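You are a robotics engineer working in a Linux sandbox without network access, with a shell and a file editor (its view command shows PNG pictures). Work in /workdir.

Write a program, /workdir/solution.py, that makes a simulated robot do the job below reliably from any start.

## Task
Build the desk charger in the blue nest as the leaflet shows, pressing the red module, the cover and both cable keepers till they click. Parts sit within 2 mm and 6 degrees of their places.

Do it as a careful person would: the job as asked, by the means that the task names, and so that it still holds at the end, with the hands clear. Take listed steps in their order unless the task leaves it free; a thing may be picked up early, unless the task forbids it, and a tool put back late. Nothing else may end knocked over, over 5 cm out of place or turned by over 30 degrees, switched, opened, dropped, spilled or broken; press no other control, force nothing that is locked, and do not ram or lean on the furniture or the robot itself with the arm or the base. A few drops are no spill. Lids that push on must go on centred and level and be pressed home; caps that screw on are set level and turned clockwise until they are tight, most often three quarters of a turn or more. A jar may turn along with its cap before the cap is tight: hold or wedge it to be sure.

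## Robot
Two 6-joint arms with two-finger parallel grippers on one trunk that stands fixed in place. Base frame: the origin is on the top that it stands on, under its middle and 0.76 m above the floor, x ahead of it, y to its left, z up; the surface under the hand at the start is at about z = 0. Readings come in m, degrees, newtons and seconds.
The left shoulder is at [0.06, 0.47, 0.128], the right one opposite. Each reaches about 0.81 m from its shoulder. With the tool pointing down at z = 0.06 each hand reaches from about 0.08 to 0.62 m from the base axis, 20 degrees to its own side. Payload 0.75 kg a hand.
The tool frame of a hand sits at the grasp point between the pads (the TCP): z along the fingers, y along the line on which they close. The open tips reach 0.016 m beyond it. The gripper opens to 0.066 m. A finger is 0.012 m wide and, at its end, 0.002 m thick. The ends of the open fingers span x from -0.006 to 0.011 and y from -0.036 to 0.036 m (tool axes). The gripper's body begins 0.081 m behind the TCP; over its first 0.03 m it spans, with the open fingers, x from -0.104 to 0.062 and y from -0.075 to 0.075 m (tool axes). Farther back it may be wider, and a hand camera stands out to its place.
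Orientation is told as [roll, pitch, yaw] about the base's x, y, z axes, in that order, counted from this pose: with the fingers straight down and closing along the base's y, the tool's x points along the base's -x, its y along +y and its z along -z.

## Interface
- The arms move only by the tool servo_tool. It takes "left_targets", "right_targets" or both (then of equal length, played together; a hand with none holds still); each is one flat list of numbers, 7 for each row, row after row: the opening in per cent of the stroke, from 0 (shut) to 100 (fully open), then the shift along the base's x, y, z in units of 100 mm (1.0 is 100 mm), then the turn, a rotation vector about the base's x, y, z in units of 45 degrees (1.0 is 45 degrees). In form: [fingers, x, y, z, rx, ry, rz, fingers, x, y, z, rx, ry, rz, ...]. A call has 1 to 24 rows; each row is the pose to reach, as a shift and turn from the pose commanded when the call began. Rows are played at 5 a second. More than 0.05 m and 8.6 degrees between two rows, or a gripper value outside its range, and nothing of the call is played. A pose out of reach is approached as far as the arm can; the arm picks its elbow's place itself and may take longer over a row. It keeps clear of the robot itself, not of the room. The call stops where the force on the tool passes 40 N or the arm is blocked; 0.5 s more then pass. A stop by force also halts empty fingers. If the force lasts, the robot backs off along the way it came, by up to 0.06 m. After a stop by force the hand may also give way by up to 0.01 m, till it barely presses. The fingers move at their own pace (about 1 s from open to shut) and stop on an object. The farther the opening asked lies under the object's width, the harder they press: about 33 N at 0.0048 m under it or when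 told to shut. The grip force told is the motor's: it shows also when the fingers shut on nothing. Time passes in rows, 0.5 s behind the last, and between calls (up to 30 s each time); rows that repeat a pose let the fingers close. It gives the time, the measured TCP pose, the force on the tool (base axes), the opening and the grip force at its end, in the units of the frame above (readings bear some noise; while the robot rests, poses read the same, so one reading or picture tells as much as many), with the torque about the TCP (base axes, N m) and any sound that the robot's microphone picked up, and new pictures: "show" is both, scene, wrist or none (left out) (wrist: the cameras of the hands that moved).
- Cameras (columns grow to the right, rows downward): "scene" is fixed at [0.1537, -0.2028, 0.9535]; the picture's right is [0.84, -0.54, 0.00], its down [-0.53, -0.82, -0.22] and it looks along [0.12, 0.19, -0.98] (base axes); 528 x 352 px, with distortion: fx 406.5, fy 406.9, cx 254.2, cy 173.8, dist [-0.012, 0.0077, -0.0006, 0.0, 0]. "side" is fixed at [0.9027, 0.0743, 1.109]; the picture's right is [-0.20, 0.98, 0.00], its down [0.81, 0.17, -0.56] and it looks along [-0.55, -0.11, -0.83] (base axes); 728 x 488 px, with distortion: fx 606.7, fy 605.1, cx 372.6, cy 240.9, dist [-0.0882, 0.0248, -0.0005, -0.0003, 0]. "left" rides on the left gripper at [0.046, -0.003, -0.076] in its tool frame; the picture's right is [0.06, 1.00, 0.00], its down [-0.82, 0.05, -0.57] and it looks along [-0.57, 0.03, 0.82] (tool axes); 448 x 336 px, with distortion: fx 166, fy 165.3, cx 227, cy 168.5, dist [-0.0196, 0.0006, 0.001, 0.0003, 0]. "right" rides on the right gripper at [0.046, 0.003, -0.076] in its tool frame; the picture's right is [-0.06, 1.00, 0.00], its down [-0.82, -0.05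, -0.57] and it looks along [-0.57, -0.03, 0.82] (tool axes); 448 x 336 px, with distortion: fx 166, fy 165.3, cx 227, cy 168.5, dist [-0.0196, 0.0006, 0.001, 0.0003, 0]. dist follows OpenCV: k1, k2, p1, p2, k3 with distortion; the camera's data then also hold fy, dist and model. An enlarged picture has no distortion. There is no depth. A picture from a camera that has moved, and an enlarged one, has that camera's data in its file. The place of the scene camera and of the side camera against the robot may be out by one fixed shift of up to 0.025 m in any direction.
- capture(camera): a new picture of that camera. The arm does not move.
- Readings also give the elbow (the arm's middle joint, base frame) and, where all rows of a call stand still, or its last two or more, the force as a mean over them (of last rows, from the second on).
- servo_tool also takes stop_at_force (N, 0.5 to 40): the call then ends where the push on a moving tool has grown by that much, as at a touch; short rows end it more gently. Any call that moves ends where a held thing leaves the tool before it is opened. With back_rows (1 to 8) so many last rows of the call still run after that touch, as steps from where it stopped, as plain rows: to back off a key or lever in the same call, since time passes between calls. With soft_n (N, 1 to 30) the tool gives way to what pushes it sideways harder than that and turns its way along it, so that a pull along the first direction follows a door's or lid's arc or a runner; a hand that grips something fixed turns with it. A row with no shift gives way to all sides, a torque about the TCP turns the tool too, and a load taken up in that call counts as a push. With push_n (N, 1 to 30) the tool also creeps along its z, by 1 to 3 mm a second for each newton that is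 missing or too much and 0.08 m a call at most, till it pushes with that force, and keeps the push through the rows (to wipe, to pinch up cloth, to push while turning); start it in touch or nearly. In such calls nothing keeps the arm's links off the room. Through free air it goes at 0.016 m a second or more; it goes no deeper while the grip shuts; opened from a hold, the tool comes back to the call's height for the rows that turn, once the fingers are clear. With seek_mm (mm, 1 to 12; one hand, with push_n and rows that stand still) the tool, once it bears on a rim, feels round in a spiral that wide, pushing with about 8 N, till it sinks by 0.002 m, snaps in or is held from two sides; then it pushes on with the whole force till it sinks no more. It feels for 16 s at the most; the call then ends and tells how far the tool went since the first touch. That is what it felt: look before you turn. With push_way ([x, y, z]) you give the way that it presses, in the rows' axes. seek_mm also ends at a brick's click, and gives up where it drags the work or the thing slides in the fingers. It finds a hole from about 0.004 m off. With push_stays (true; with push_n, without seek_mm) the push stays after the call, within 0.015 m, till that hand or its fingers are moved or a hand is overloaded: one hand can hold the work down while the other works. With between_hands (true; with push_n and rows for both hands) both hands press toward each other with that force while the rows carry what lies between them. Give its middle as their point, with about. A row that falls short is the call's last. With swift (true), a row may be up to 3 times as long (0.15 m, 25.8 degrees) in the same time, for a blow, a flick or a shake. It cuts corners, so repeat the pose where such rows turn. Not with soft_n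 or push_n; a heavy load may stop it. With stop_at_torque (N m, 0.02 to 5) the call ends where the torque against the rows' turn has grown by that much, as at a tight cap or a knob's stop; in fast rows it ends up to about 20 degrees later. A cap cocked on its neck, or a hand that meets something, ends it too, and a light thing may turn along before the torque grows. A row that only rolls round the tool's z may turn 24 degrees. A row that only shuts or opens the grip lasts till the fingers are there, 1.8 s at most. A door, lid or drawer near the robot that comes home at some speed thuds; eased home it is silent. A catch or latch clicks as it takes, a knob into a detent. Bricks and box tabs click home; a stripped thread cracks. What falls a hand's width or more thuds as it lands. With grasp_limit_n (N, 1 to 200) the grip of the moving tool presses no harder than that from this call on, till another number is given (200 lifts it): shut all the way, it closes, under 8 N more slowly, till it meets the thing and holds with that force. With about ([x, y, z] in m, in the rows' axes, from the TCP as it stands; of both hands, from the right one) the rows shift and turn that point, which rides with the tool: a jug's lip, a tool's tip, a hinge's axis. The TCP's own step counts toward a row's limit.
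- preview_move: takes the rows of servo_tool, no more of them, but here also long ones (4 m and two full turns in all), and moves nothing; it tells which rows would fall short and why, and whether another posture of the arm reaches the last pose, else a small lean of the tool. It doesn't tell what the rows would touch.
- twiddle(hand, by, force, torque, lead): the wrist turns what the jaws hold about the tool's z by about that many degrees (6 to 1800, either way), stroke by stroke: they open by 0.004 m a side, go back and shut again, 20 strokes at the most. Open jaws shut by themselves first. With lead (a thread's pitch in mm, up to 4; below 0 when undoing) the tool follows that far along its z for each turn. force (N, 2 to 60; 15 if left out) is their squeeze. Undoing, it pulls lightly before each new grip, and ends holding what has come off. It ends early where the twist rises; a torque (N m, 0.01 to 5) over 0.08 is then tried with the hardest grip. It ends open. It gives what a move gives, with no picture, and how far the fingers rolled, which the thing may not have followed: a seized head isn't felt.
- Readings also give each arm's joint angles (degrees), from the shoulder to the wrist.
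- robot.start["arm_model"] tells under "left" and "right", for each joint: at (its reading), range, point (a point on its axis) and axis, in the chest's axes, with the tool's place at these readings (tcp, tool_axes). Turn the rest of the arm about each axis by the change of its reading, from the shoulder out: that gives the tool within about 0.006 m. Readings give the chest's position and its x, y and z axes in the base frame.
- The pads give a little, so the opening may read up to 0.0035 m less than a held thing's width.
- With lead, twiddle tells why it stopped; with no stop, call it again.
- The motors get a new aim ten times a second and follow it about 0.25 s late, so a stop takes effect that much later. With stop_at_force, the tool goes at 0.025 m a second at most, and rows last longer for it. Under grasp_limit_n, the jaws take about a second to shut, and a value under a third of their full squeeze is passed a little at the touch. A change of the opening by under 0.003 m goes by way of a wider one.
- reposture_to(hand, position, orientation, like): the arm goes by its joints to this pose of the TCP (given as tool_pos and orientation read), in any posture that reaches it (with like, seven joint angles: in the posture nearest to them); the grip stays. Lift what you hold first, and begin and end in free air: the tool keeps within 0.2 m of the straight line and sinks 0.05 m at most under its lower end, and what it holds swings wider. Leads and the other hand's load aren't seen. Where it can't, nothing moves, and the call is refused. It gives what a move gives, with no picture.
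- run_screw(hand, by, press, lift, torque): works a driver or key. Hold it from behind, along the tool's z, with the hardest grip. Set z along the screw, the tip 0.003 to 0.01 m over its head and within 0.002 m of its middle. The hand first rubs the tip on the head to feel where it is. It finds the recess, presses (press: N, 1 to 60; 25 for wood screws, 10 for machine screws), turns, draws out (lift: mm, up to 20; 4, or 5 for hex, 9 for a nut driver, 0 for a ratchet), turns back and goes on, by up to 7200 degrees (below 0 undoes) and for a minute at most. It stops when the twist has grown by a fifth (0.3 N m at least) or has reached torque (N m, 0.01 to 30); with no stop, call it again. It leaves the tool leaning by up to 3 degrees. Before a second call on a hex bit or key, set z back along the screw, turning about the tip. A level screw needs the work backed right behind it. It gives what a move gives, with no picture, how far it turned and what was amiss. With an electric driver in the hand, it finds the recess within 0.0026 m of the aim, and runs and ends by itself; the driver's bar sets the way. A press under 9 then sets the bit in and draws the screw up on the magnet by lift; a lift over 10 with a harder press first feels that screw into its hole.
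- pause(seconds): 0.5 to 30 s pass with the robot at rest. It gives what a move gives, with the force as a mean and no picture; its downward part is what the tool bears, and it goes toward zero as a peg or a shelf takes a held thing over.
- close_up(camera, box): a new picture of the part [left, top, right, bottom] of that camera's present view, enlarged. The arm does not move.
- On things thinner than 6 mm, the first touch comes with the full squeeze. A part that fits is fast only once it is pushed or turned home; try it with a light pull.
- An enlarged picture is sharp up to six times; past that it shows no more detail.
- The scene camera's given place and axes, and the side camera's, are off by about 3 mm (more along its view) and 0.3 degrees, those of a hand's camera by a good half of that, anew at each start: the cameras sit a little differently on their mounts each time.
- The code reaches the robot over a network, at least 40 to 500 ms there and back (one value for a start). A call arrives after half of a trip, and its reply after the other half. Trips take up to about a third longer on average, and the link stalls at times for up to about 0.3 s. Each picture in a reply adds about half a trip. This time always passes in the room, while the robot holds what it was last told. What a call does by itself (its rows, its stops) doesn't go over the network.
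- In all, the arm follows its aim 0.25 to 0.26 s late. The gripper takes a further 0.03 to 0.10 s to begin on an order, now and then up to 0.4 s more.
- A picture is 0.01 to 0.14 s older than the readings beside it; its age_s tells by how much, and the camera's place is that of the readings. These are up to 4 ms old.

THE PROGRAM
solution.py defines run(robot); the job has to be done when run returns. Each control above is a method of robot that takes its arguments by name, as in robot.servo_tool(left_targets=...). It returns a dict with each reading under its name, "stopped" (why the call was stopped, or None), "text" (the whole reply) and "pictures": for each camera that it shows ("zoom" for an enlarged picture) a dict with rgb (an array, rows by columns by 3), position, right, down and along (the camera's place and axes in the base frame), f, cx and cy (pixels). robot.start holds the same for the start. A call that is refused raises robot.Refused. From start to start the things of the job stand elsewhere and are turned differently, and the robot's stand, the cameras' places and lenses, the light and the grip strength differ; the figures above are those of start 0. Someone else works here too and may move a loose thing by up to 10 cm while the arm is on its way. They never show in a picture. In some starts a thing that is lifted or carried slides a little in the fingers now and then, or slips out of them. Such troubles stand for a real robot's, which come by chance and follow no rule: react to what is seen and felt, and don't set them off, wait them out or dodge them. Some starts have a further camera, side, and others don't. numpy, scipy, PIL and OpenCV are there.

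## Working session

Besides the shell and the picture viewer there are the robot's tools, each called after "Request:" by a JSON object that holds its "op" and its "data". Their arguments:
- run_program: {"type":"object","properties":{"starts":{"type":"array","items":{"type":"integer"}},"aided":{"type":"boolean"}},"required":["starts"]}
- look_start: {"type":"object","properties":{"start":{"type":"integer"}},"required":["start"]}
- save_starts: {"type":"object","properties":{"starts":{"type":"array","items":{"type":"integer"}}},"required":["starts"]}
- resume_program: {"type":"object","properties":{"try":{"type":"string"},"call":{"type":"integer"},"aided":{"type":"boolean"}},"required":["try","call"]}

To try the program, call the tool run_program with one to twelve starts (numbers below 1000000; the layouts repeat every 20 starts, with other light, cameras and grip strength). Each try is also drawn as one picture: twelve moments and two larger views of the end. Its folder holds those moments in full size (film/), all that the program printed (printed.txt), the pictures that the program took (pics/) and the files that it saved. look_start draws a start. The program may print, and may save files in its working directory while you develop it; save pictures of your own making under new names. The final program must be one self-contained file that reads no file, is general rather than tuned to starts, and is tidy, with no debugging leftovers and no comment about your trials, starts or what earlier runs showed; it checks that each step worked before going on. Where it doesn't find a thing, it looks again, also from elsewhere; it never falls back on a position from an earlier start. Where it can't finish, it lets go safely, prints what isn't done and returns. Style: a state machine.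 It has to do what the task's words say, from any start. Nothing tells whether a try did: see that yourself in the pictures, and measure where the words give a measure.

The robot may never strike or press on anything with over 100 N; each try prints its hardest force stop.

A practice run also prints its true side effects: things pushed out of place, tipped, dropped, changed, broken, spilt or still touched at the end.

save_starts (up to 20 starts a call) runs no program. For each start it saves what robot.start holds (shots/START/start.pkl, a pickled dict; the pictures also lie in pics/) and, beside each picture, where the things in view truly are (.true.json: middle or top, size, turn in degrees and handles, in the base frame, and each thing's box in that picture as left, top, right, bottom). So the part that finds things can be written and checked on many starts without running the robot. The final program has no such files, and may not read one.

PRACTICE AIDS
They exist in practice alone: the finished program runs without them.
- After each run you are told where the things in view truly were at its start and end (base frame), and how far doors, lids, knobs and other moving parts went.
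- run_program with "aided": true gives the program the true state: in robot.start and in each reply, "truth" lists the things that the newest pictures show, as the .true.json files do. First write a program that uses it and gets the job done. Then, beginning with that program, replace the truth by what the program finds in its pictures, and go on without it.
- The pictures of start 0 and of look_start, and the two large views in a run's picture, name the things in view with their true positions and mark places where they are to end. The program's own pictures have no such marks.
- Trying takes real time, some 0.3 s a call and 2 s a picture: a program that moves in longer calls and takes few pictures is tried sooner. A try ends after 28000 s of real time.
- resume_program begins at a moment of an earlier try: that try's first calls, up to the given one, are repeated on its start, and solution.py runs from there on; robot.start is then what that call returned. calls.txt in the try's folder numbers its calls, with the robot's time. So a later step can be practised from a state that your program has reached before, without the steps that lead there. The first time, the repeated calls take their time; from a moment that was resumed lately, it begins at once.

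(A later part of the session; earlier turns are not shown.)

```bash
cd /workdir; cat src/f_arm.py src/g_belief.py
```

```text
# ---------------------------------------------------------------- the arms

class Trouble(Exception):
    """Something did not go as planned."""


class Link:
    """The robot's controls, and a count of the clicks that it has heard."""

    def __init__(self, robot):
        self.robot, self.start, self.clicks = robot, robot.start, 0

    def __call__(self, control, **arguments):
        try:
            reply = getattr(self.robot, control)(**arguments)
        except self.robot.Refused as refusal:
            raise Trouble(f'the robot refused a call ({refusal})') from refusal
        self.clicks += any(sound in str(reply.get('heard')) for sound in ('snap', 'click'))
        return reply


class Arm:
    """One arm: its kinematics, what is known of its errors, and its moves.

    The joints are the heading, the upper arm's lean, the elbow's bend, and the wrist's roll,
    pitch and roll. Goals are true poses of the tool.
    """

    UPPER, FORE, HAND, STROKE = 305.94, 300.0, 199.7, 66.0
    LOW, HIGH = np.array([-155, -84, 19, -120, 15, -167]), np.array([155, 77, 158, 120, 120, 167])
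    # The error of the readings: a fixed part for each joint, two sags, and a part that changes with posture.
    SPREAD = np.array([0.8, 0.8, 0.6, 3.0, 1.2, 3.0, 0.3, 0.3, 0.03, 0.04, 0.05, 0.1, 0.1, 0.12])
    PASSING = slice(8, 14)
    STIFFNESS = np.array([0.75, 4.6, 3.9, 0.4, 1.0, 0.2])  # N m per degree

    def __init__(self, robot, side):
        self.robot, self.side, self.sign = robot, side, 1 if side == 'right' else -1
        self.shoulder = np.array([60.0, -470.0 * self.sign, 128.1])
        self.error, self.slot, self.calibrated = np.zeros(14), None, False
        self.droop, self.friction = np.zeros(6), np.array([0.27, 0.7, 0.3, 0.1, 0.22, 0.27])
        self.take(robot.start)
        self.command, self.opening, self.noted = self.reading, self.STROKE, self.joints
        picture = robot.start['pictures'][side]
        self.mount = inv(self.reading) @ camera_pose(picture)
        self.camera = Camera(side, picture, self.mount, self)

    def forward(self, q):
        q = np.moveaxis(np.asarray(q, float), -1, 0)
        waist = spin(Z, q[0])
        upper, fore = waist @ spin(Y, q[1]), waist @ spin(Y, q[1] + q[2])
        R = fore @ spin(Z, q[3]) @ spin(Y, q[4]) @ spin(Z, q[5])
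        return pose(R, self.shoulder + upper[..., 2] * self.UPPER + fore[..., 2] * self.FORE + R[..., 2] * self.HAND)

    def inverse(self, T):
        x, y, z = np.moveaxis(T[..., :3, 3] - T[..., :3, 2] * self.HAND - self.shoulder, -1, 0)
        bend = np.arccos(np.clip((x * x + y * y + z * z - self.UPPER ** 2 - self.FORE ** 2) / (2 * self.UPPER * self.FORE), -1, 1))
        lean = np.arctan2(np.hypot(x, y), z) - np.arctan2(self.FORE * np.sin(bend), self.UPPER + self.FORE * np.cos(bend))
        heading, lean, bend = np.degrees([np.arctan2(y, x), lean, bend])
        M = np.swapaxes(spin(Z, heading) @ spin(Y, lean + bend), -1, -2) @ T[..., :3, :3]
        wrist = np.arctan2(M[..., 1, 2], M[..., 0, 2]), np.arccos(np.clip(M[..., 2, 2], -1, 1)), np.arctan2(M[..., 2, 1], -M[..., 2, 0])
        return np.stack([heading, lean, bend, *np.degrees(wrist)], -1)

    @staticmethod
    def loads(q):
        """How hard the arm's weight pulls on the shoulder and on the elbow, about 1 at full stretch."""
        upper, fore = np.sin(np.radians(q[..., 1])), np.sin(np.radians(q[..., 1] + q[..., 2]))
        return 0.65 * upper + 0.45 * fore, fore

    def terms(self, q):
        """The matrix that turns the error's parts into errors of the joints."""
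        B = np.zeros(q.shape + (14,))
        B[..., :6] = B[..., self.PASSING] = np.eye(6)
        B[..., 1, 6], B[..., 2, 7] = self.loads(q)
        return B

    def true_pose(self, q):
        return self.forward(q + self.terms(q) @ self.error)

    @property
    def pose(self):
        return self.true_pose(self.joints)

    def aim(self, T):
        """The joint readings at which the tool truly has this pose."""
        q = self.inverse(T)
        return q - self.terms(q) @ self.error

    def fingers(self):
        return [Thing(FINGERS[s], shift(0, s * self.width / 2, 0), self) for s in SIDES]

    def slope(self):
        """How the tool's pose depends on the error's parts."""
        q = self.joints + self.terms(self.joints) @ self.error
        here = self.forward(q)
        return np.array([gap(T, here) for T in self.forward(q + 0.01 * np.eye(6))]).T * 100 @ self.terms(q)

    def correct(self, step):
        self.error = self.error + step

    def strain(self, T):
        """A cost for coming near the joints' limits; infinite beyond them."""
        q = self.aim(T)
        room = np.minimum(q - self.LOW, self.HIGH - q)
        cost = (np.clip(1 - room / (10, 10, 22, 50, 12, 14), 0, 1) ** 2).sum(-1)
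        return np.where((room > 0).all(-1), cost, np.inf)

    def take(self, reply):
        def value(name):
            return np.array(reply[f'{self.side}_{name}'], float)

        self.note(pose(Rotation.from_euler('xyz', value('orientation'), degrees=True).as_matrix() @ DOWN, value('tool_pos') * 1000))
        self.width, self.force = float(value('grip_width')) * 1000, value('ft_force')

    def note(self, reading):
        self.reading, self.joints = reading, self.inverse(reading)

    def offset(self, q):
        """By how much the command has to exceed the joint readings for the arm to stay there."""
        shoulder, elbow = self.loads(q)
        return self.droop + np.multiply.outer(shoulder, (0, -1.3, 0, 0, 0, 0)) + np.multiply.outer(elbow, (0, 0, -0.6, 0, 0, 0))

    def play(self, commands, **options):
        """Runs through commanded poses. Returns why it was stopped, or None."""
        for first in range(0, len(commands), 20):
            chunk = commands[first:first + 20]
            rows = [np.r_[100 * self.opening / self.STROKE, gap(T, self.command) / (100, 100, 100, 45, 45, 45)] for T in chunk]
            reply = self.robot('servo_tool', **{f'{self.side}_targets': np.ravel(rows).tolist()}, **options)
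            self.take(reply)
            self.command = chunk[-1]
            if reply['stopped']:
                self.command = self.reading
                return reply['stopped']
        return None

    def follow(self, way, free=True, **options):
        """Moves through joint readings, leading each joint by its friction, and learns from where it ends."""
        way = np.array(way)
        sense = np.clip(np.diff(way, axis=0, prepend=[self.joints]) / 0.02, -1, 1)
        leading = way + sense * self.friction
        aims = np.vstack([leading, leading[-1], way[-1]]) + self.offset(np.vstack([way, way[-1], way[-1]]))
        commands, last = [], self.inverse(self.command)
        for q in aims:
            for count in itertools.count(1):
                poses = self.forward(np.linspace(last, q, count + 1))
                if all(np.linalg.norm(A[:3, 3] - B[:3, 3]) < 42 and angle(A @ inv(B)) < 8 for A, B in zip(poses, poses[1:])):
                    break
            commands += list(poses[1:])
            last = q
        stopped = self.play(commands, **options)
        if free and stopped:
            raise Trouble(f'the {self.side} hand met something on its way')
        if free:
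            miss = np.clip(way[-1] - self.joints, -0.5, 0.5)
            self.droop += 0.25 * miss
            self.friction = np.clip(self.friction + 0.08 * miss * sense[-1], 0.03, 1.2)
        return stopped

    def glide(self, goal, stride=8.0, free=True, **options):
        """Moves the tool along a straight line, stride mm in each row."""
        start = self.pose
        step = gap(goal, start)
        count = int(max(np.linalg.norm(step[:3]) / stride, np.linalg.norm(step[3:]) / 5)) + 1
        return self.follow(self.aim(np.array([nudged(start, step * k / count) for k in range(1, count + 1)])), free, **options)

    def settle(self, goal, tolerance, tries=4):
        """Nudges the tool till it is within the tolerances along the base's axes."""
        for _ in range(tries):
            if (np.abs(gap(goal, self.pose)[:3]) < tolerance).all():
                return
            self.glide(goal)

    def bear_down(self, point, force):
        """Pushes straight down at a point of the tool frame; the arm has to be in touch there, or nearly."""
        heights = (self.forward(self.joints + np.vstack([np.zeros(6), np.eye(6)])) @ np.r_[point, 1])[:, 2]
        levers = np.degrees(heights[0] - heights[1:]) / 1000
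        lead = force * levers / self.STIFFNESS + self.friction * np.clip(levers / 0.05, -1, 1)
        aims = np.linspace(self.inverse(self.command), self.joints + self.offset(self.joints) + lead, 5)[1:]
        return self.play(list(self.forward(aims)) + [self.forward(aims[-1])])

    def grip(self, opening, **options):
        self.opening = float(np.clip(opening, 0, self.STROKE))
        self.play([self.command] * 3, **options)

    def anchor(self):
        """Makes the commanded pose a known one again; the hand has to be in free air."""
        T = self.forward(self.joints + self.offset(self.joints))
        orientation = Rotation.from_matrix(T[:3, :3] @ DOWN).as_euler('xyz', degrees=True)
        self.take(self.robot('reposture_to', hand=self.side, position=(T[:3, 3] / 1000).tolist(), orientation=orientation.tolist()))
        self.command = T

    def folded(self, heading):
        """The joints with the hand drawn in, this far round from straight ahead towards the other arm."""
        R = rot(Z * heading * self.sign)
        return self.inverse(pose(R @ DOWN, R @ (200, 0, 0) + self.shoulder * (1, 1, 0) + (0, 0, 200)))


# ---------------------------------------------------------------- what is believed about the room

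class Thing:
    """A part, a fixture or a camera. Its local pose is in the base frame, or in its holder's tool frame."""

    def __init__(self, kind, local, holder=None):
        self.kind, self.local, self.holder, self.slot = kind, local, holder, None

    @property
    def pose(self):
        return self.holder.pose @ self.local if self.holder else self.local

    @property
    def middle(self):
        return apply(self.pose, self.kind.model.middle)

    def correct(self, step):
        self.local = nudged(self.local, step)


class Camera(Thing):
    def __init__(self, name, picture, local, holder=None):
        super().__init__(None, local, holder)
        self.name, self.f, self.centre = name, picture['f'], np.array([picture['cx'], picture['cy']])
        self.shape, self.gain = np.array(picture['rgb'].shape[1::-1]), np.ones(3, np.float32)

    def close_up(self, robot, point, field):
        """An enlarged picture of a field that wide, in mm, round a point."""
        local = apply(inv(self.pose), point)
        size = self.shape * np.clip(field / local[2] * self.f / self.shape[1], 1 / 6, 1)
        corner = np.clip(local[:2] / local[2] * self.f + self.centre - size / 2, 0, self.shape - size)
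        return self.enlarged(robot, corner, size)

    def enlarged(self, robot, corner, size):
        picture = robot('close_up', camera=self.name, box=np.r_[corner, corner + size].tolist())['pictures']['zoom']
        return dict(picture, rgb=picture['rgb'] * self.gain)

    def panorama(self, robot, area, resolution):
        """A view of a level area as if the camera looked straight down, joined from enlarged pictures."""
        local = apply(inv(self.pose), area)
        pixels = (local[:, :2] / local[:, 2:] * self.f + self.centre).astype(np.float32)
        low, high = np.maximum(pixels.min(0), 0), np.minimum(pixels.max(0), self.shape)
        size = self.shape / (resolution * local[:, 2].mean() / self.f)
        counts = np.ceil((high - low - 6) / (size - 6)).astype(int)
        tiles = []
        for corner in itertools.product(*(np.linspace(a, b, n) for a, b, n in zip(low, high - size, counts))):
            frame = outline(*np.c_[corner, corner + size]).astype(np.float32)
            if cv2.intersectConvexConvex(frame, cv2.convexHull(pixels))[0] > 100:
                tiles.append(self.enlarged(robot, np.array(corner), size))
        return top_view(tiles, self, area, resolution)


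def top_view(tiles, source, area, resolution):
    """Joins pictures from one camera; rows of the result run along y and columns along x."""
    def lens(picture):
        return np.array([[picture['f'], 0, picture['cx']], [0, picture['f'], picture['cy']], [0, 0, 1]])

    camera = pose(np.c_[Y, X, -Z], source.pose[:3, 3])
    cy, cx, _ = (camera[:3, 3] - area.min(0)) * resolution
    top = dict(f=camera[2, 3] * resolution, cx=cx, cy=cy)
    total = np.zeros((*(np.ptp(area[:, :2], axis=0) * resolution).astype(int), 4), np.float32)
    for tile in tiles:
        fade = np.outer(*(np.minimum(np.arange(n), np.arange(n)[::-1]) for n in tile['rgb'].shape[:2])).astype(np.float32)
        warp = lens(top) @ (inv(camera) @ source.pose)[:3, :3] @ np.linalg.inv(lens(tile))
        total += cv2.warpPerspective(np.dstack([tile['rgb'] * fade[..., None], fade]), warp, total.shape[1::-1])
    return View(dict(top, rgb=total[..., :3] / (total[..., 3:] + 1e-6)), camera, source)


WORLD = Thing(None, np.eye(4))


class Belief:
    """A Kalman filter over the arms' errors and the poses of the cameras and things."""

    def __init__(self):
        self.members, self.P = [], np.zeros((0, 0))

    def admit(self, member, spread):
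        """Takes in an arm or thing, or forgets what was known of it, with these standard deviations."""
        if member.slot is None:
            member.slot = slice(len(self.P), len(self.P) + len(spread))
            self.members.append(member)
            self.P = np.pad(self.P, (0, len(spread)))
        self.P[member.slot], self.P[:, member.slot] = 0, 0
        self.P[member.slot, member.slot] = np.diag(np.square(spread))

    def slope(self, thing, point):
        """How the thing's motion at a point, in the base's axes, depends on the state."""
        J = np.zeros((6, len(self.P)))
        tool = thing.holder.pose if thing.holder else np.eye(4)
        if thing.slot:
            J[:, thing.slot] = lever(point - (tool @ thing.local)[:3, 3]) @ both(tool)
        if thing.holder:
            J[:, thing.holder.slot] = lever(point - tool[:3, 3]) @ thing.holder.slope()
        return J

    def doubt(self, thing, other):
        """The covariance of the thing's pose against the other's, in the base's axes."""
        point = thing.pose[:3, 3]
        H = self.slope(thing, point) - self.slope(other, point)
        return H @ self.P @ H.T

    def relate(self, thing, other, T, info):
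        """Takes in that the thing has pose T if the other is where it is believed to be."""
        start = other.pose
        relative, moved = inv(start) @ T, np.zeros(len(self.P))
        for _ in range(3):
            now, frame = thing.pose, other.pose
            axes = both(start @ inv(frame))
            H = axes @ (self.slope(thing, now[:3, 3]) - self.slope(other, now[:3, 3]))
            gain = self.P @ H.T @ np.linalg.solve(np.eye(6) + info @ H @ self.P @ H.T, info)
            step = gain @ (axes @ gap(frame @ relative, now) + H @ moved) - moved
            for member in self.members:
                member.correct(step[member.slot])
            moved += step
            if np.abs(step).max() < 0.3:
                break
        self.P -= gain @ H @ self.P
        self.P = (self.P + self.P.T) / 2

    def assume(self, thing, other, T, spread):
        """As relate, with a standard deviation for each of the other's axes."""
        axes = both(other.pose)
        self.relate(thing, other, T, axes @ np.diag(1 / np.square(spread)) @ axes.T)

    def loosen(self, things, spread):
        """Allows that the things have moved together by about that much."""
        G = np.zeros((len(self.P), 6))
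        centre = apply(things[0].local, things[0].kind.model.middle)
        for thing in things:
            G[thing.slot] = lever(thing.local[:3, 3] - centre) * spread
        self.P += G @ G.T

    def age(self, arm):
        """Lets the part of the arm's error that changes with posture fade as the arm moves."""
        kept = np.exp(-np.linalg.norm(arm.joints - arm.noted) / 60)
        rows = np.arange(len(self.P))[arm.slot][arm.PASSING]
        arm.error[arm.PASSING] *= kept
        self.P[rows] *= kept
        self.P[:, rows] *= kept
        self.P[rows, rows] += (1 - kept ** 2) * arm.SPREAD[arm.PASSING] ** 2
        arm.noted = arm.joints

    def hand(self, thing, holder):
        """Passes a thing to an arm, or with None to the room."""
        self.age(holder or thing.holder)
        T = thing.pose
        before = self.slope(thing, T[:3, 3])
        thing.holder, thing.local = holder, inv(holder.pose) @ T if holder else T
        after = self.slope(thing, T[:3, 3])
        own = after[:, thing.slot].copy()
        after[:, thing.slot] = 0
        A = np.eye(len(self.P))
        A[thing.slot] = np.linalg.solve(own, before - after)
        self.P = A @ self.P @ A.T

    def sight(self, view, camera, thing, slack=None):
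        """Finds a thing in a view near where it is believed to be, or within the slack of that.

        Returns its pose, the share of its edges found and the information in them.
        """
        model, T = thing.kind.model, thing.pose
        scale = view.f / view.project(thing.middle)[1]
        doubt = self.doubt(thing, camera) + np.diag([0.01, 0.01, 0.01, 0.02, 0.02, 0.02])
        if slack is not None:
            axes = lever(T[:3, 3] - thing.middle) @ both(thing.holder.pose if thing.holder else np.eye(4))
            doubt += axes @ np.diag(np.square(slack)) @ axes.T
        ray, centred = unit(thing.middle - view.camera[:3, 3]), lever(thing.middle - T[:3, 3])
        across = (np.eye(3) - np.outer(ray, ray)) @ centred[:3]
        blur = scale * np.sqrt(np.trace(across @ doubt @ across.T) / 2 + np.trace(doubt[3:, 3:]) * (0.004 * model.size) ** 2)
        prior, fine = (T, np.linalg.inv(6 * doubt)), (2.5, 1.6, 1.0)
        if blur > 0.2 * scale * model.size:
            T = Matcher(view, 110 / (scale * model.size)).best(model, T, 3 * blur)[1]
        widths = [w for w in (14, 9, 6, 4) if w < min(1.3 * blur, 0.04 * scale * model.size)] + list(fine)
        found = [fit(model, T, [view], widths, prior)]
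        if blur > 2.5:
            found += [fit(model, anneal(model, prior[0], view, doubt, seed), [view], fine, prior) for seed in range(1 + 2 * (blur > 6))]
        return max(found, key=lambda result: result[1] - 0.004 * gap(result[0], prior[0]) @ (6 * prior[1]) @ gap(result[0], prior[0]))

    def surprise(self, thing, other, T, info):
        """How far a measured pose is from the believed one, in standard deviations."""
        miss = gap(T, thing.pose)
        return float(np.sqrt(abs(miss @ np.linalg.solve(np.eye(6) + info @ self.doubt(thing, other), info @ miss))))


def tempered(info, model, T, eye):
    """The information of a fit, less what is lost because the model is not exact."""
    middle = apply(T, model.middle)
    ray = middle - eye
    floor = np.zeros((6, 6))
    floor[:3, :3] = (0.1 ** 2 + (0.0005 * np.linalg.norm(ray)) ** 2) * np.eye(3) + np.outer(ray, ray) * (0.25 / model.size) ** 2
    floor[3:, 3:] = (np.eye(3) - 0.7 * np.outer(unit(ray), unit(ray))) * (30 / model.size) ** 2
    floor = lever(T[:3, 3] - middle) @ floor @ lever(T[:3, 3] - middle).T
    return np.linalg.solve(np.eye(6) + info @ floor, info)
```

```bash
cd /workdir; cat src/h_plan.py
```

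```text
# ---------------------------------------------------------------- room to move

TIP = np.array([2.9, 0.0, 16.0])


def rim(x, y, z, spacing):
    """Points round a level rectangle."""
    xs, ys = (np.linspace(a, b, int(abs(b - a) / spacing) + 2) for a, b in (x, y))
    return [(u, v, z) for u in xs for v in ys if u in x or v in y]


@functools.lru_cache(maxsize=None)
def finger_points(opening):
    """Points on both fingers' ends, in the tool frame."""
    points = []
    for back in (0, 2.5, 5, 8, 12, 17, 23, 30):
        x, y = (-2.2 - 0.367 * back, 7.9 + 0.192 * back), (0.1 * back, 1.7 + 0.442 * back)
        points += rim(x, y, 16 - back, 4 + 0.25 * back)
    points = np.array(points) + (0, opening / 2, 0)
    return np.vstack([points, points * (1, -1, 1)]).astype(np.float32)


@functools.lru_cache(maxsize=None)
def body_points(opening):
    """Points on the fingers' roots, the gripper, its camera and the wrist."""
    half = opening / 2
    points = rim((-18, 16), (-half - 20, half + 20), -24, 14) + rim((-26, 22), (-half - 26, half + 26), -42, 14)
    points += rim((-34, 33), (-half - 28, half + 28), -62, 16) + rim((-22, 27), (-75, 75), -76, 16)
    points += rim((32, 62), (-24, 24), -68, 14) + rim((32, 64), (-24, 24), -92, 14)
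    points += rim((-104, -30), (-25, 25), -91, 16) + rim((-116, 40), (-25, 25), -112, 24) + rim((-116, 40), (-35, 35), -148, 24)
    return np.array(points + rim((-40, 40), (-40, 40), -220, 40), np.float32)


class Room:
    """How high things stand over each square millimetre of the table."""

    CORNER, SHAPE = np.array([-150, -600]), (850, 1200)
    CLUTTER, LEVELS = 45.0, (0, TRAY_TOP, NEST_FLOOR + 7, NEST_FLOOR + 20, NEST_FLOOR + 36)

    def __init__(self, tray, things, clutter):
        self.heights = np.zeros(self.SHAPE, np.float32)
        self.fill(apply(tray.pose, tray.kind.model.hull), TRAY_TOP)
        for thing in things:
            self.draw(thing)
        self.clutter = clutter
        self.far, self.side = apply(tray.pose, tray.kind.model.hull)[:, 0].max(), tray.middle[1]
        self.grown = {}

    def lower(self, depth):
        self.heights -= depth
        self.grown.clear()

    @classmethod
    def cells(cls, points):
        return np.clip((points[..., :2] - cls.CORNER).astype(np.int32), 0, np.array(cls.SHAPE, np.int32) - 1)

    def fill(self, points, height):
        cv2.fillConvexPoly(self.heights, cv2.convexHull(self.cells(points)[:, ::-1].copy()), height)

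    def draw(self, thing):
        points = apply(thing.pose, np.vstack([thing.kind.model.skin, thing.kind.model.point]))
        cells = self.cells(points)
        low, high = cells.min(0), cells.max(0) + 1
        patch = np.zeros(high - low + 8, np.float32)
        np.maximum.at(patch, tuple((cells - low + 4).T), points[:, 2].astype(np.float32))
        gaps = np.ones((1 + 2 * round(thing.kind.spacing * 1.4),) * 2)
        area = self.heights[low[0]:high[0], low[1]:high[1]]
        np.maximum(area, cv2.morphologyEx(patch, cv2.MORPH_CLOSE, gaps)[4:-4, 4:-4], out=area)

    def height(self, points, margin=0):
        """The greatest height within the margin of each point."""
        if margin not in self.grown:
            self.grown[margin] = cv2.dilate(self.heights, cv2.getStructuringElement(cv2.MORPH_ELLIPSE, (2 * margin + 1,) * 2))
        cells = self.cells(points)
        return self.grown[margin][cells[..., 0], cells[..., 1]]

    def floors(self, place, reach):
        """The levels on which a thing near the place may lie."""
        around = place[:2] + np.vstack([circle(0, 0, reach, 8), circle(0, 0, reach / 2, 6)])
        return sorted({min(self.LEVELS, key=lambda level: abs(level - height)) for height in self.height(around)})

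    def bears(self, model, T):
        """Whether a thing could be at rest in this pose: neither sunk into what is there nor hovering over it."""
        points = apply(T, model.skin[::3])
        over = points[:, 2] - self.height(points)
        lowest = points[:, 2] < points[:, 2].min() + 7
        return np.mean(over < -5) < 0.12 and np.mean(over[lowest] < 11) > 0.3 and over.min() < 6

    def fence(self, points):
        """How far points are from the pole, from the leaflet behind the tray and from the feeder to its right."""
        x, y, z = np.moveaxis(points, -1, 0)
        return np.minimum.reduce([np.hypot(x, y) - 58, self.far + 54 + 0.48 * z - x, np.maximum(y - self.side + 415, 340 - x)])

    def clearance(self, world, margin):
        """For each row of points, how far its lowest is over what stands there."""
        return np.minimum(world[..., 2] - self.height(world, margin), self.fence(world) + 5).min(-1)

    def crowding(self, world):
        """For each row of points, how far they reach into the space that unknown things may take."""
        cells = self.cells(world)
        return (self.clutter[cells[..., 0], cells[..., 1]] * np.clip(1 - world[..., 2] / self.CLUTTER, 0, 1)).sum(-1)

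    def cost(self, tools, openings):
        """The cost of having the gripper at each of these poses, with each of the openings in turn."""
        body = placed(tools, body_points(max(openings)))
        gap_to_body = self.clearance(body, 5)
        cost = np.where(gap_to_body > 4, np.clip(1 - gap_to_body / 15, 0, 1) + self.crowding(body), np.inf)
        for opening in openings:
            fit_so_far = np.flatnonzero(np.isfinite(cost))
            fingers = placed(tools[fit_so_far], finger_points(opening))
            tight, roomy = self.clearance(fingers, 1), self.clearance(fingers, 3)
            extra = 0.3 * np.clip(1 - tight / 3, 0, 1) + 0.4 * (roomy < 0) + 0.1 * self.crowding(fingers)
            cost[fit_so_far] += np.where(tight > 0.2, extra / len(openings), np.inf)
        return cost


def placed(poses, points):
    """The points as they lie for each pose."""
    poses = poses.astype(np.float32)
    return points @ np.swapaxes(poses[:, :3, :3], 1, 2) + poses[:, None, :3, 3]


def route(arm, goal, room, load=()):
    """Joint readings that lead to the goal's, well over all that is in the way; load holds points on what is carried."""
    opening = round(max(arm.width, arm.opening))
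    points = np.vstack([finger_points(opening)[::3], body_points(opening), np.reshape(load, (-1, 3))]).astype(np.float32)
    between = [arm.folded(70)] if (abs(arm.joints[0]) > 110) != (abs(goal[0]) > 110) else []
    options = []
    for rises in sorted(itertools.product((0, 2, 4, 7, 10, 14, 20), repeat=2), key=sum):
        first, last = (q - (0, rise, 0, 0, 0, 0) for q, rise in zip((arm.joints, goal), rises))
        corners = [first, *between, last]
        fine = np.vstack([np.linspace(a, b, int(np.abs(b - a).max() / 1.5) + 2) for a, b in zip(corners, corners[1:])])
        world = placed(arm.true_pose(fine), points)
        fence = room.fence(world).min(1)
        spare = min((world[..., 2] - room.height(world, 10)).min() - 16, fence.min() - min(fence[0] - 2, fence[-1] - 2, 10))
        options.append((spare, [first] * 3 * bool(rises[0]) + between + [last] * 3 * bool(rises[1]) + [goal]))
        if spare >= 0:
            break
    return max(options, key=lambda option: option[0])[1]


# ---------------------------------------------------------------- choosing grasps

class Grasps:
    """The ways to hold one kind of thing: the tool's poses in its frame, the widths and the costs."""

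    def __init__(self, kind):
        pad = np.array([(x, 0, z) for x in np.linspace(-1.7, 7.4, 10) for z in np.linspace(7.5, 15.5, 9)])
        at_tip = pad[:, 2] > 13
        poses, widths, areas, offsets = [], [], [], []
        for axis, (width, patches) in kind.faces.items():
            closing, others = np.eye(3)[axis], np.delete(np.arange(3), axis)
            for side, swing in itertools.product(SIDES, range(0, 360, 15)):
                approach = rot(closing * swing) @ np.eye(3)[others[1]]
                R = np.c_[np.cross(side * closing, approach), side * closing, approach]
                for anchor, along, across in itertools.product(kind.anchors, np.arange(-6, 6.1, 1.5), (-3, 0, 3)):
                    T = pose(R, anchor + R @ ((across, 0, along) - TIP))
                    u, v = apply(T, pad)[:, others].T
                    on = np.any([(u > u0) & (u < u1) & (v > v0) & (v < v1) for u0, u1, v0, v1 in patches], axis=0)
                    if on[at_tip].sum() >= 5:
                        poses.append(T), widths.append(width), offsets.append(abs(across) + 6 - along)
                        areas.append(on.sum() + on[at_tip].sum())
        area = np.array(areas) / max(areas)
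        keep = area > 0.3
        self.poses, self.widths = np.array(poses)[keep], np.array(widths)[keep]
        self.costs = (4 * (1 - area) ** 2 + 0.05 * np.array(offsets))[keep]
        self.kind = kind

    def opening(self, width, spare):
        return round(min(width + spare, Arm.STROKE))

    def costs_at(self, arm, T, room, seated=False):
        """For each grasp, the cost of using it on the thing at T, and the tool's pose for that."""
        costs, tools = np.full(len(self.poses), np.inf), np.zeros_like(self.poses)
        spare = SEAT_SPARE if seated else PICK_SPARE
        for twin in self.kind.twins:
            options = T @ twin @ self.poses
            lean = np.degrees(np.arccos(np.clip(-options[:, 2, 2], -1, 1)))
            slant = np.degrees(np.arccos(options[:, 2, :3] @ unit(arm.mount[:3, 3] - TIP)))
            cost = np.where(lean < 62, (lean / 45) ** 2 * (0.5 + 3 * seated) + seated * (np.maximum(slant - 35, 0) / 35) ** 2, np.inf)
            upright = np.flatnonzero(np.isfinite(cost))
            cost[upright] += np.maximum(arm.strain(options[upright]), arm.strain(shift(0, 0, 25) @ options[upright]))
            for width in np.unique(self.widths):
                open_to = np.flatnonzero((cost < costs) & (self.widths == width))
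                if len(open_to):
                    cost[open_to] += room.cost(options[open_to], (round(width), self.opening(width, spare)))
            better = cost < costs
            costs[better], tools[better] = cost[better], options[better]
        return costs, tools


@functools.lru_cache(maxsize=None)
def grasps_of(kind):
    return Grasps(kind)


PICK_SPARE, SEAT_SPARE = 9, 5
Plan = collections.namedtuple('Plan', 'cost arm grip width goal final')


def free_spots(room, kind, near):
    """Places on the bare table where a part may be put down on the way."""
    grid = np.stack(np.mgrid[150:330:10, -260:261:10], -1).reshape(-1, 2)
    taken = ((room.heights > room.heights.min() + 1) | (room.clutter > 0)).astype(np.uint8)
    cells = room.cells(grid)
    space = cv2.distanceTransform(1 - taken, cv2.DIST_L2, 5)[cells[:, 0], cells[:, 1]] - kind.model.size / 2
    spots = []
    for wish in near:
        merit = np.minimum(space, 55) - 0.15 * np.linalg.norm(grid - wish[:2], axis=1) - 200 * (space < 8)
        if all(np.linalg.norm(grid[merit.argmax()] - spot) > 40 for spot in spots):
            spots.append(grid[merit.argmax()])
    return spots


def plan_transfer(arms, kind, start, seats, room, penalties):
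    """The cheapest next move of a part towards one of its seats, or None.

    penalties(arm, tools) adds what earlier attempts have taught about taking it from the start.
    """
    grasps = grasps_of(kind)
    picks, onward = {}, {}
    for arm in arms:
        costs, tools = grasps.costs_at(arm, start, room)
        picks[arm] = costs + grasps.costs + penalties(arm, tools), tools
        onward[arm] = [(*grasps.costs_at(arm, seat, room, seated=True), True) for seat in seats]

    def cheapest():
        options = []
        for arm, (pick, tools) in picks.items():
            for costs, goals, final in onward[arm]:
                k = (pick + costs).argmin()
                options.append(Plan(pick[k] + costs[k], arm, inv(start) @ tools[k], grasps.widths[k],
                                    goals[k] @ inv(tools[k]) @ start, final))
        return min(options, key=lambda plan: plan.cost)

    if cheapest().cost > 2.5:
        wishes = [start[:3, 3], seats[0][:3, 3], np.array([240, 0])]
        stops = [kind.resting(R, spot, 0) for spot in free_spots(room, kind, wishes) for R in lying_ways(kind, 30, kind.stands)]
        tables = {arm: [grasps.costs_at(arm, T, room) for T in stops] for arm in arms}
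        handling = {arm: np.array([costs for costs, _ in tables[arm]]) for arm in arms}
        rest = {arm: np.min([costs for costs, _, _ in onward[arm]], axis=0) for arm in arms}
        for _ in range(3):
            from_stop = 1.5 + np.min([(handling[arm] + grasps.costs + rest[arm]).min(1) for arm in arms], axis=0)
            rest = {arm: np.minimum(rest[arm], (handling[arm] + from_stop[:, None]).min(0)) for arm in arms}
        for arm in arms:
            onward[arm] += [(costs + later, goals, False) for (costs, goals), later in zip(tables[arm], from_stop)]
    plan = cheapest()
    return plan if np.isfinite(plan.cost) else None


def vantage(arm, point, distance, room, earlier=(), opening=Arm.STROKE):
    """A tool pose whose camera sees the point from that far, if possible from another side than the earlier rays."""
    heading = np.degrees(np.arctan2(*(point - arm.shoulder)[1::-1]))
    R = np.array([rot(Z * heading) @ rot(Y * -lean) @ rot(Z * roll) @ rot(Y * tip) @ DOWN
                  for lean in (0, 12, 24, 36, 48) for roll in range(-160, 161, 20) for tip in (-12, 0, 12)])
    sight = unit(np.array([-0.3, 0.0, 1.0]))
    tools = pose(R, point - R @ (arm.mount[:3, 3] + distance * sight))
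    rays = R @ sight
    slant = np.degrees(np.arccos(-rays[:, 2]))
    cost = arm.strain(tools) + ((slant - (26 if distance < 200 else 10)) / 20) ** 2 + np.abs(arm.aim(tools) - arm.joints)[:, 3:].max(1) / 250
    for ray in earlier:
        cost += 3 * np.clip(1 - np.degrees(np.arccos(np.clip(rays @ ray, -1, 1))) / 42, 0, 1)
    lines = point - rays[:, None] * np.arange(22.0, 80, 4)[:, None]
    cost += 2 * (room.clearance(lines, 4) < 4)
    hand = placed(tools, np.vstack([finger_points(round(opening))[::3], body_points(round(opening))]))
    cost += np.where(room.clearance(hand, 8) > 12, room.crowding(hand), np.inf)
    return tools[cost.argmin()] if np.isfinite(cost.min()) else None
```

```bash
cd /workdir; cat src/j_bench.py
```

```text
# ---------------------------------------------------------------- moving and looking

def spread(mm, degrees):
    return np.array([mm] * 3 + [degrees] * 3, float)


def sliding(mm, degrees):
    """The spread of a thing that stays on its level."""
    return np.array([mm, mm, 0.05 * mm, 0.05 * degrees, 0.05 * degrees, degrees])


def raised(T, height):
    return shift(0, 0, height) @ T


ANY = 1e3
WORK_AREA = box((70, 590), (-420, 400), (0,), None).points


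class Bench:
    """The robot, and the things on the table as far as they are known."""

    def __init__(self, robot):
        self.robot, self.belief = Link(robot), Belief()
        self.arms = [Arm(self.robot, side) for side in ('left', 'right')]
        for arm in self.arms:
            self.belief.admit(arm, arm.SPREAD)
            self.belief.admit(arm.camera, spread(1.6, 0.2))
        pictures = robot.start['pictures']
        self.overheads = [Camera(name, pictures[name], camera_pose(pictures[name])) for name in ('scene', 'side') if name in pictures]
        for camera in self.overheads:
            self.belief.admit(camera, spread(15, 0.3))
        self.tray, self.nest = Thing(TRAY, np.eye(4)), Thing(NEST, np.eye(4))
        self.parts, self.missing = [], [Thing(step.kind, np.eye(4)) for step in STEPS]
        self.fitted, self.refuted = {}, []
        self.clutter = np.zeros(Room.SHAPE, np.float32)

    def room(self, without=None):
        return Room(self.tray, [t for t in [self.nest] + self.parts if t is not without and not t.holder], self.clutter)

    def work(self):
        """The nest and what is fitted in it."""
        return [self.nest, *self.fitted.values()]

    def loose(self):
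        return [part for part in self.parts if part not in self.work() and not part.holder]

    def go(self, goal):
        """Takes the working arm's tool to a pose in free air."""
        self.travel(self.arm, self.arm.aim(goal))

    def travel(self, arm, joints):
        load = [apply(t.local, t.kind.model.point[::7]) for t in self.parts if t.holder is arm]
        arm.follow(route(arm, joints, self.room(), *load))

    def park(self, arm):
        if abs(arm.joints[0]) < 140:
            self.travel(arm, arm.folded(150))

    def use(self, arm):
        """Makes this the working arm; the other one gets out of the way."""
        for other in self.arms:
            if other is not arm:
                self.park(other)
        self.arm = arm
        if not arm.calibrated:
            self.calibrate()

    def nearest_arm(self, point):
        """The arm to look at a point with; the working one if it is near enough."""
        return min(self.arms, key=lambda arm: np.linalg.norm((point - arm.shoulder)[:2]) - 70 * (arm is self.arm))

    def picture(self, point, field):
        arm = self.arm
        picture = arm.camera.close_up(self.robot, point, field)
        arm.note(camera_pose(picture) @ inv(arm.mount))
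        self.belief.age(arm)
        return View(picture, arm.camera.pose, arm.camera)

    def view_of(self, point, distance, field, earlier=()):
        """Goes where the hand's camera sees the point, from another side than in the earlier views, and looks."""
        rays = [unit(point - view.camera[:3, 3]) for view in earlier]
        room = self.room()
        for farther in (0, 30, 70):
            tool = vantage(self.arm, point, distance + farther, room, rays)
            if tool is not None:
                self.arm.opening = Arm.STROKE
                self.go(tool)
                return self.picture(point, field)
        raise Trouble('there is no place to look from')

    def shade(self, view, thing):
        """Tells the view where its camera is, and what may stand before the thing."""
        view.refresh()
        eye, middle, arm = view.camera[:3, 3], thing.middle, view.source.holder
        view.blockers = [(f.kind.model, f.pose) for f in arm.fingers()] if arm and thing.kind not in FINGERS.values() else []
        for other in [self.tray, self.nest] + self.parts:
            share = np.clip((other.middle - eye) @ (middle - eye) / ((middle - eye) @ (middle - eye)), 0, 1)
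            distance = np.linalg.norm(eye + share * (middle - eye) - other.middle)
            if other is not thing and distance < (other.kind.model.size + thing.kind.model.size) / 2:
                view.blockers.append((other.kind.model, other.pose))

    def track(self, view, thing, slack=None, need=0.4, along=()):
        """Corrects the belief by a view of a thing, and tells if it was seen.

        It may have moved by about the slack, and then the things in along have moved with it.
        """
        belief, camera = self.belief, view.source
        self.shade(view, thing)
        T, support, info = belief.sight(view, camera, thing)
        if slack is not None:
            wider = belief.sight(view, camera, thing, slack)
            if wider[1] > support + 0.07:
                T, support, info = wider
        if support < need * thing.kind.contrast:
            return False
        info = tempered(info, thing.kind.model, T, view.camera[:3, 3])
        if belief.surprise(thing, camera, T, info) > 4.5:
            if slack is None:
                return False
            belief.loosen(list(dict.fromkeys([thing, *along])), slack)
        belief.relate(thing, camera, T, info)
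        return True

    def showing(self, view, thing):
        """The length of the thing's edges that the view shows."""
        self.shade(view, thing)
        contour = Contour(view, thing.kind.model, thing.pose)
        if len(contour.index) <= 5:
            return 0.0
        contour.lay(thing.pose)
        return contour.length

    def track_work(self, view):
        """Corrects the belief about the nest and the large parts in it, and tells if they were seen."""
        lengths = {thing: self.showing(view, thing) for thing in self.work() if thing.kind.model.size > 60}
        seen = False
        for thing in sorted(lengths, key=lengths.get, reverse=True):
            if lengths[thing] > 90 and not (thing.kind is BOARD and 'top cover' in self.fitted):
                slack = sliding(2, 1.5) if not seen and lengths[thing] > 0.6 * max(lengths.values()) else None
                seen |= (seen or slack is not None) and self.track(view, thing, slack, along=self.work())
        return seen

    def adopt(self, thing, views, sightings):
        """Starts the belief about a thing afresh from its sightings in the latest views."""
        model = thing.kind.model
        thing.local = sightings[-1].T
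        self.belief.admit(thing, spread(30, 10))
        for view, seen in zip(views, sightings):
            T, _, info = fit(model, seen.T, [view], (1.0,), (seen.T, np.diag(1 / spread(1, 2) ** 2)))
            info = tempered(info + np.diag(1 / spread(5, 5) ** 2), model, T, view.camera[:3, 3])
            if view is not views[-1]:
                info = np.linalg.solve(np.eye(6) + info @ np.diag(spread(1.2, 0.5) ** 2), info)
            self.belief.relate(thing, view.source, view.source.pose @ inv(views[-1].camera) @ T, info)
        self.ground(thing)

    def ground(self, thing, tolerance=(3.0, 9.0)):
        """Takes in that a thing lies flat on the table, if it seems to."""
        kind, T = thing.kind, thing.pose
        up = max((twin[:3, :3] @ axis for twin in kind.twins for axis in kind.rests), key=lambda axis: T[2, :3] @ axis)
        if kind is GUIDE and abs(up[2]) < 0.5:
            up = unit(T[2, :3] * (1, 1, 0))
        flat = kind.resting(aligning(T[:3, :3] @ up, Z) @ T[:3, :3], thing.middle, 0)
        miss = gap(flat, T)
        if abs(miss[2]) < tolerance[0] and np.linalg.norm(miss[3:]) < tolerance[1]:
            tilt = 0.03 if kind in (NEST, TRAY) else 2.0 if kind is GUIDE and up[2] > 0.5 else 0.7
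            self.belief.assume(thing, WORLD, flat, (ANY, ANY, 0.15, tilt, tilt, ANY))

    def balance(self, view):
        """Learns a camera's colour cast from the grey tray, and returns the view without it."""
        self.shade(view, self.tray)
        top = apply(self.tray.pose, TRAY.model.skin[TRAY.model.skin_normal[:, 2] > 0.9][::20])
        pixels = view.project(top[view.free(top)])[0]
        if len(pixels) < 50:
            return view
        grey = np.median(view.sample(view.rgb, pixels[None])[0], axis=0)
        change = np.clip((0.985, 1, 1.015) * grey[1:2] / grey, 0.9, 1.1).astype(np.float32)
        view.source.gain = view.source.gain * change
        return View(dict(view.picture, rgb=view.picture['rgb'] * change), view.camera, view.source)

    def calibrate(self):
        """Learns the working arm's errors from views of the nest, the tray and its own fingers."""
        arm, views = self.arm, []
        self.find_nest()
        for finger in arm.fingers():
            views = views or [self.picture(apply(arm.pose, (0, 0, -4)), 76)]
            self.track(views[0], finger, need=0.3)
        for _ in range(3):
            views.append(self.view_of(self.nest.middle, 175, 175, views[1:]))
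            if not self.track(views[-1], self.nest, need=0.35):
                self.find_nest()
        view = self.view_of(self.tray.middle, 270, 400)
        self.track(view, self.tray, need=0.3)
        self.balance(view)
        arm.calibrated = True

    def find_nest(self, view=None, reach=125):
        """Finds the nest, by default with the hand's camera, and with it what is fitted in it."""
        nest, belief = self.nest, self.belief
        view = view or self.view_of(nest.middle, 250, 330)
        self.shade(view, nest)
        others = [blocker for blocker in view.blockers if blocker[0] not in [part.kind.model for part in self.work()]]

        def judged(T):
            view.blockers = others + [(part.kind.model, T @ inv(nest.pose) @ part.pose) for part in self.fitted.values()]
            T, _, info = fit(NEST.model, T, [view], (4, 2.5, 1.6, 1.0), (T, np.diag(1 / spread(5, 2) ** 2)))
            return Sighting(view, NEST.model, T), info

        view.blockers = others
        firmness = (0, 0, 1, 99, 99, 0) if view.source in self.overheads else (0,) * 6
        poses = [s.T for s in recognise(view, NEST, nest.middle, reach, None, firmness)[:3]] + [nest.pose]
        best, info = max((judged(twin_near(NEST, T, nest.pose)) for T in poses), key=lambda rival: rival[0].score)
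        if best.support < 0.4 or best.colour < 0.6:
            raise Trouble('the nest is not where it was')
        info = tempered(info, NEST.model, best.T, view.camera[:3, 3])
        if belief.surprise(nest, view.source, best.T, info) > 4.5:
            moved = best.T @ inv(nest.pose)
            for thing in self.work():
                thing.local = moved @ thing.local
            belief.loosen(self.work(), spread(30, 10))
            self.shake_work()
        belief.relate(nest, view.source, best.T, info)
        self.ground(nest, (40, 15))

    def shake_work(self):
        """Allows that the fitted parts have moved within their play."""
        for first in range(1, min(len(self.work()), 3)):
            self.belief.loosen(self.work()[first:], sliding(0.3, 0.3))

    def locate(self, part, place, reach):
        """Looks at a place from two sides or more, and tells whether the part lies there."""
        kind, model = part.kind, part.kind.model
        room, views, rivals = self.room(without=part), [], []
        for count in range(1, 5):
            part.local = shift(*(place - part.middle)) @ part.local
            views.append(self.view_of(place, 125 + 0.45 * model.size, 1.1 * model.size + 2 * reach, views))
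            self.shade(views[-1], part)
            fresh = [seen.T for seen in recognise(views[-1], kind, place, reach, room)]
            rivals = weighed(views, kind, fresh[:3] + [rival[-1].T for _, rival in rivals] + fresh[3:])
            merit, best = rivals[0] if rivals else (0, [])
            need = max([0.42] + [0.72 * seen.support for seen in best])
            good = [(view, seen) for view, seen in zip(views, best) if seen.support > need and seen.colour > 0.55]
            if not good or good[-1][0] is not views[-1]:
                if count - len(good) > 1:
                    return False
                continue
            place, reach = apply(best[-1].T, model.middle), 7
            if count == 4 or len(good) > 1 and (len(rivals) < 2 or merit - rivals[1][0] > 0.15):
                self.adopt(part, *zip(*good))
                return True
        return False

    def find_fixtures(self, view):
        """Finds the tray and the nest in a top view."""
        for fixture in (self.tray, self.nest):
            kind = fixture.kind
            view.refresh()
            rivals = [recognise(view.crop(place, kind.model.size + 110), kind, place, 25, None, (0, 0, 0, 99, 99, 0))[0]
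                      for place in likely_places(view, kind, 2)]
            best = max(rivals, key=lambda rival: rival.score, default=None)
            if best is None or best.support < 0.35:
                raise Trouble('the tray or the nest is not in sight')
            fixture.local = best.T
            self.belief.admit(fixture, spread(30, 10))
            self.belief.assume(fixture, view.source, best.T, (1.5, 1.5, 4, 0.3, 0.3, 0.3))
            self.ground(fixture, (60, 15))

    def overview(self, number):
        """A top view: first from each fixed camera, then from a hand over each part of the table; at last None."""
        if number < len(self.overheads):
            for arm in self.arms:
                self.park(arm)
            view = self.overheads[number].panorama(self.robot, WORK_AREA, 1.5)
            self.track(view, self.tray, need=0.3)
            return self.balance(view)
        for x, y in list(itertools.product((480, 350, 220), (-180, 0, 180)))[number - len(self.overheads):]:
            place = np.array([x, self.tray.middle[1] + y, 0])
            self.use(self.nearest_arm(place))
            view = self.view_of(place, 270, 280)
            return top_view([view.picture], view.source, place + box(120, 130, (0,), None).points, 1.5)
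        return None

    def lose(self, part):
        self.parts.remove(part)
        self.missing.append(part)

    def judge(self, view, part):
        """How well a view bears out that a part lies near where it is believed to be."""
        self.shade(view, part)
        near = view.crop(part.middle, part.kind.model.size + 30)
        return Sighting(near, part.kind.model, self.belief.sight(near, view.source, part, sliding(1, 2))[0])

    def scan(self, view):
        """Checks the loose parts that a top view shows, and looks in it for the missing ones."""
        view.refresh()
        for part in self.loose():
            seen = self.judge(view, part)
            if seen.share > 0.7 and (seen.support < 0.3 or seen.colour < 0.4):
                self.lose(part)
        spots = view.on_level(np.moveaxis(np.indices(view.shape[::-1])[::-1], 0, -1), 0)
        strange = foreign(view, self.tray) & (self.room().fence(spots) > 0)
        for thing in [self.nest] + self.parts:
            strange &= ~silhouette(view, apply(thing.pose, thing.kind.model.hull), 3)
        for large in (True, False, False):
            kinds = dict.fromkeys(part.kind for part in self.missing if (part.kind.model.size > 60) == large)
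            offers = [offer for kind in kinds for offer in self.offers(view, kind, strange)]
            for _, kind, T in sorted(offers, key=lambda offer: -offer[0]):
                part = next((part for part in self.missing if part.kind is kind), None)
                hull = apply(T, kind.model.hull)
                if part and not any(self.overlap(other, apply(T, kind.model.middle), kind) for other in self.parts):
                    self.enter(part, T, view.source)
                    strange &= ~silhouette(view, hull, 3)
        if view.source in self.overheads:
            cells = Room.cells(spots[cv2.morphologyEx(strange.astype(np.uint8), cv2.MORPH_OPEN, np.ones((9, 9))) > 0])
            self.clutter = np.zeros(Room.SHAPE, np.float32)
            self.clutter[cells[:, 0], cells[:, 1]] = 1

    @staticmethod
    def overlap(thing, middle, kind):
        model, local = thing.kind.model, apply(inv(thing.pose), middle)
        return np.linalg.norm(local - np.clip(local, model.low, model.high)) < 0.16 * kind.model.size

    def enter(self, part, T, camera):
        part.local = T
        self.belief.admit(part, spread(30, 10))
        self.belief.assume(part, camera, T, spread(1.5, 4))
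        self.missing.remove(part)
        self.parts.append(part)

    def offers(self, view, kind, strange):
        """Scores, with kind and pose, for where a missing part may be among the strange pixels of a top view."""
        size, room, offers = kind.model.size, self.room(), []
        for place in likely_places(view, kind, 7, strange if size < 60 else None):
            self.shade(view, Thing(kind, shift(*(place - kind.model.middle))))
            doubts = sum(other is kind and np.linalg.norm((spot - place)[:2]) < 20 for other, spot in self.refuted)
            for seen in recognise(view.crop(place, size + 40), kind, place, 10, room, (0, 0, 1, 0.2, 0.2, 0))[:2]:
                inner, near, far = (silhouette(view, apply(seen.T, kind.model.hull), margin) for margin in (-1, 2, 8))
                if seen.support > 0.3 and seen.colour > 0.5:
                    alone = strange[inner].mean() - 1.5 * strange[far & ~near].mean()
                    offers.append((seen.score + 0.4 * alone - 0.25 * doubts, kind, seen.T))
            if len(distinct(kind, [T for score, _, T in offers if score > 0.65], 2)) >= sum(part.kind is kind for part in self.missing):
                break
        return offers
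```

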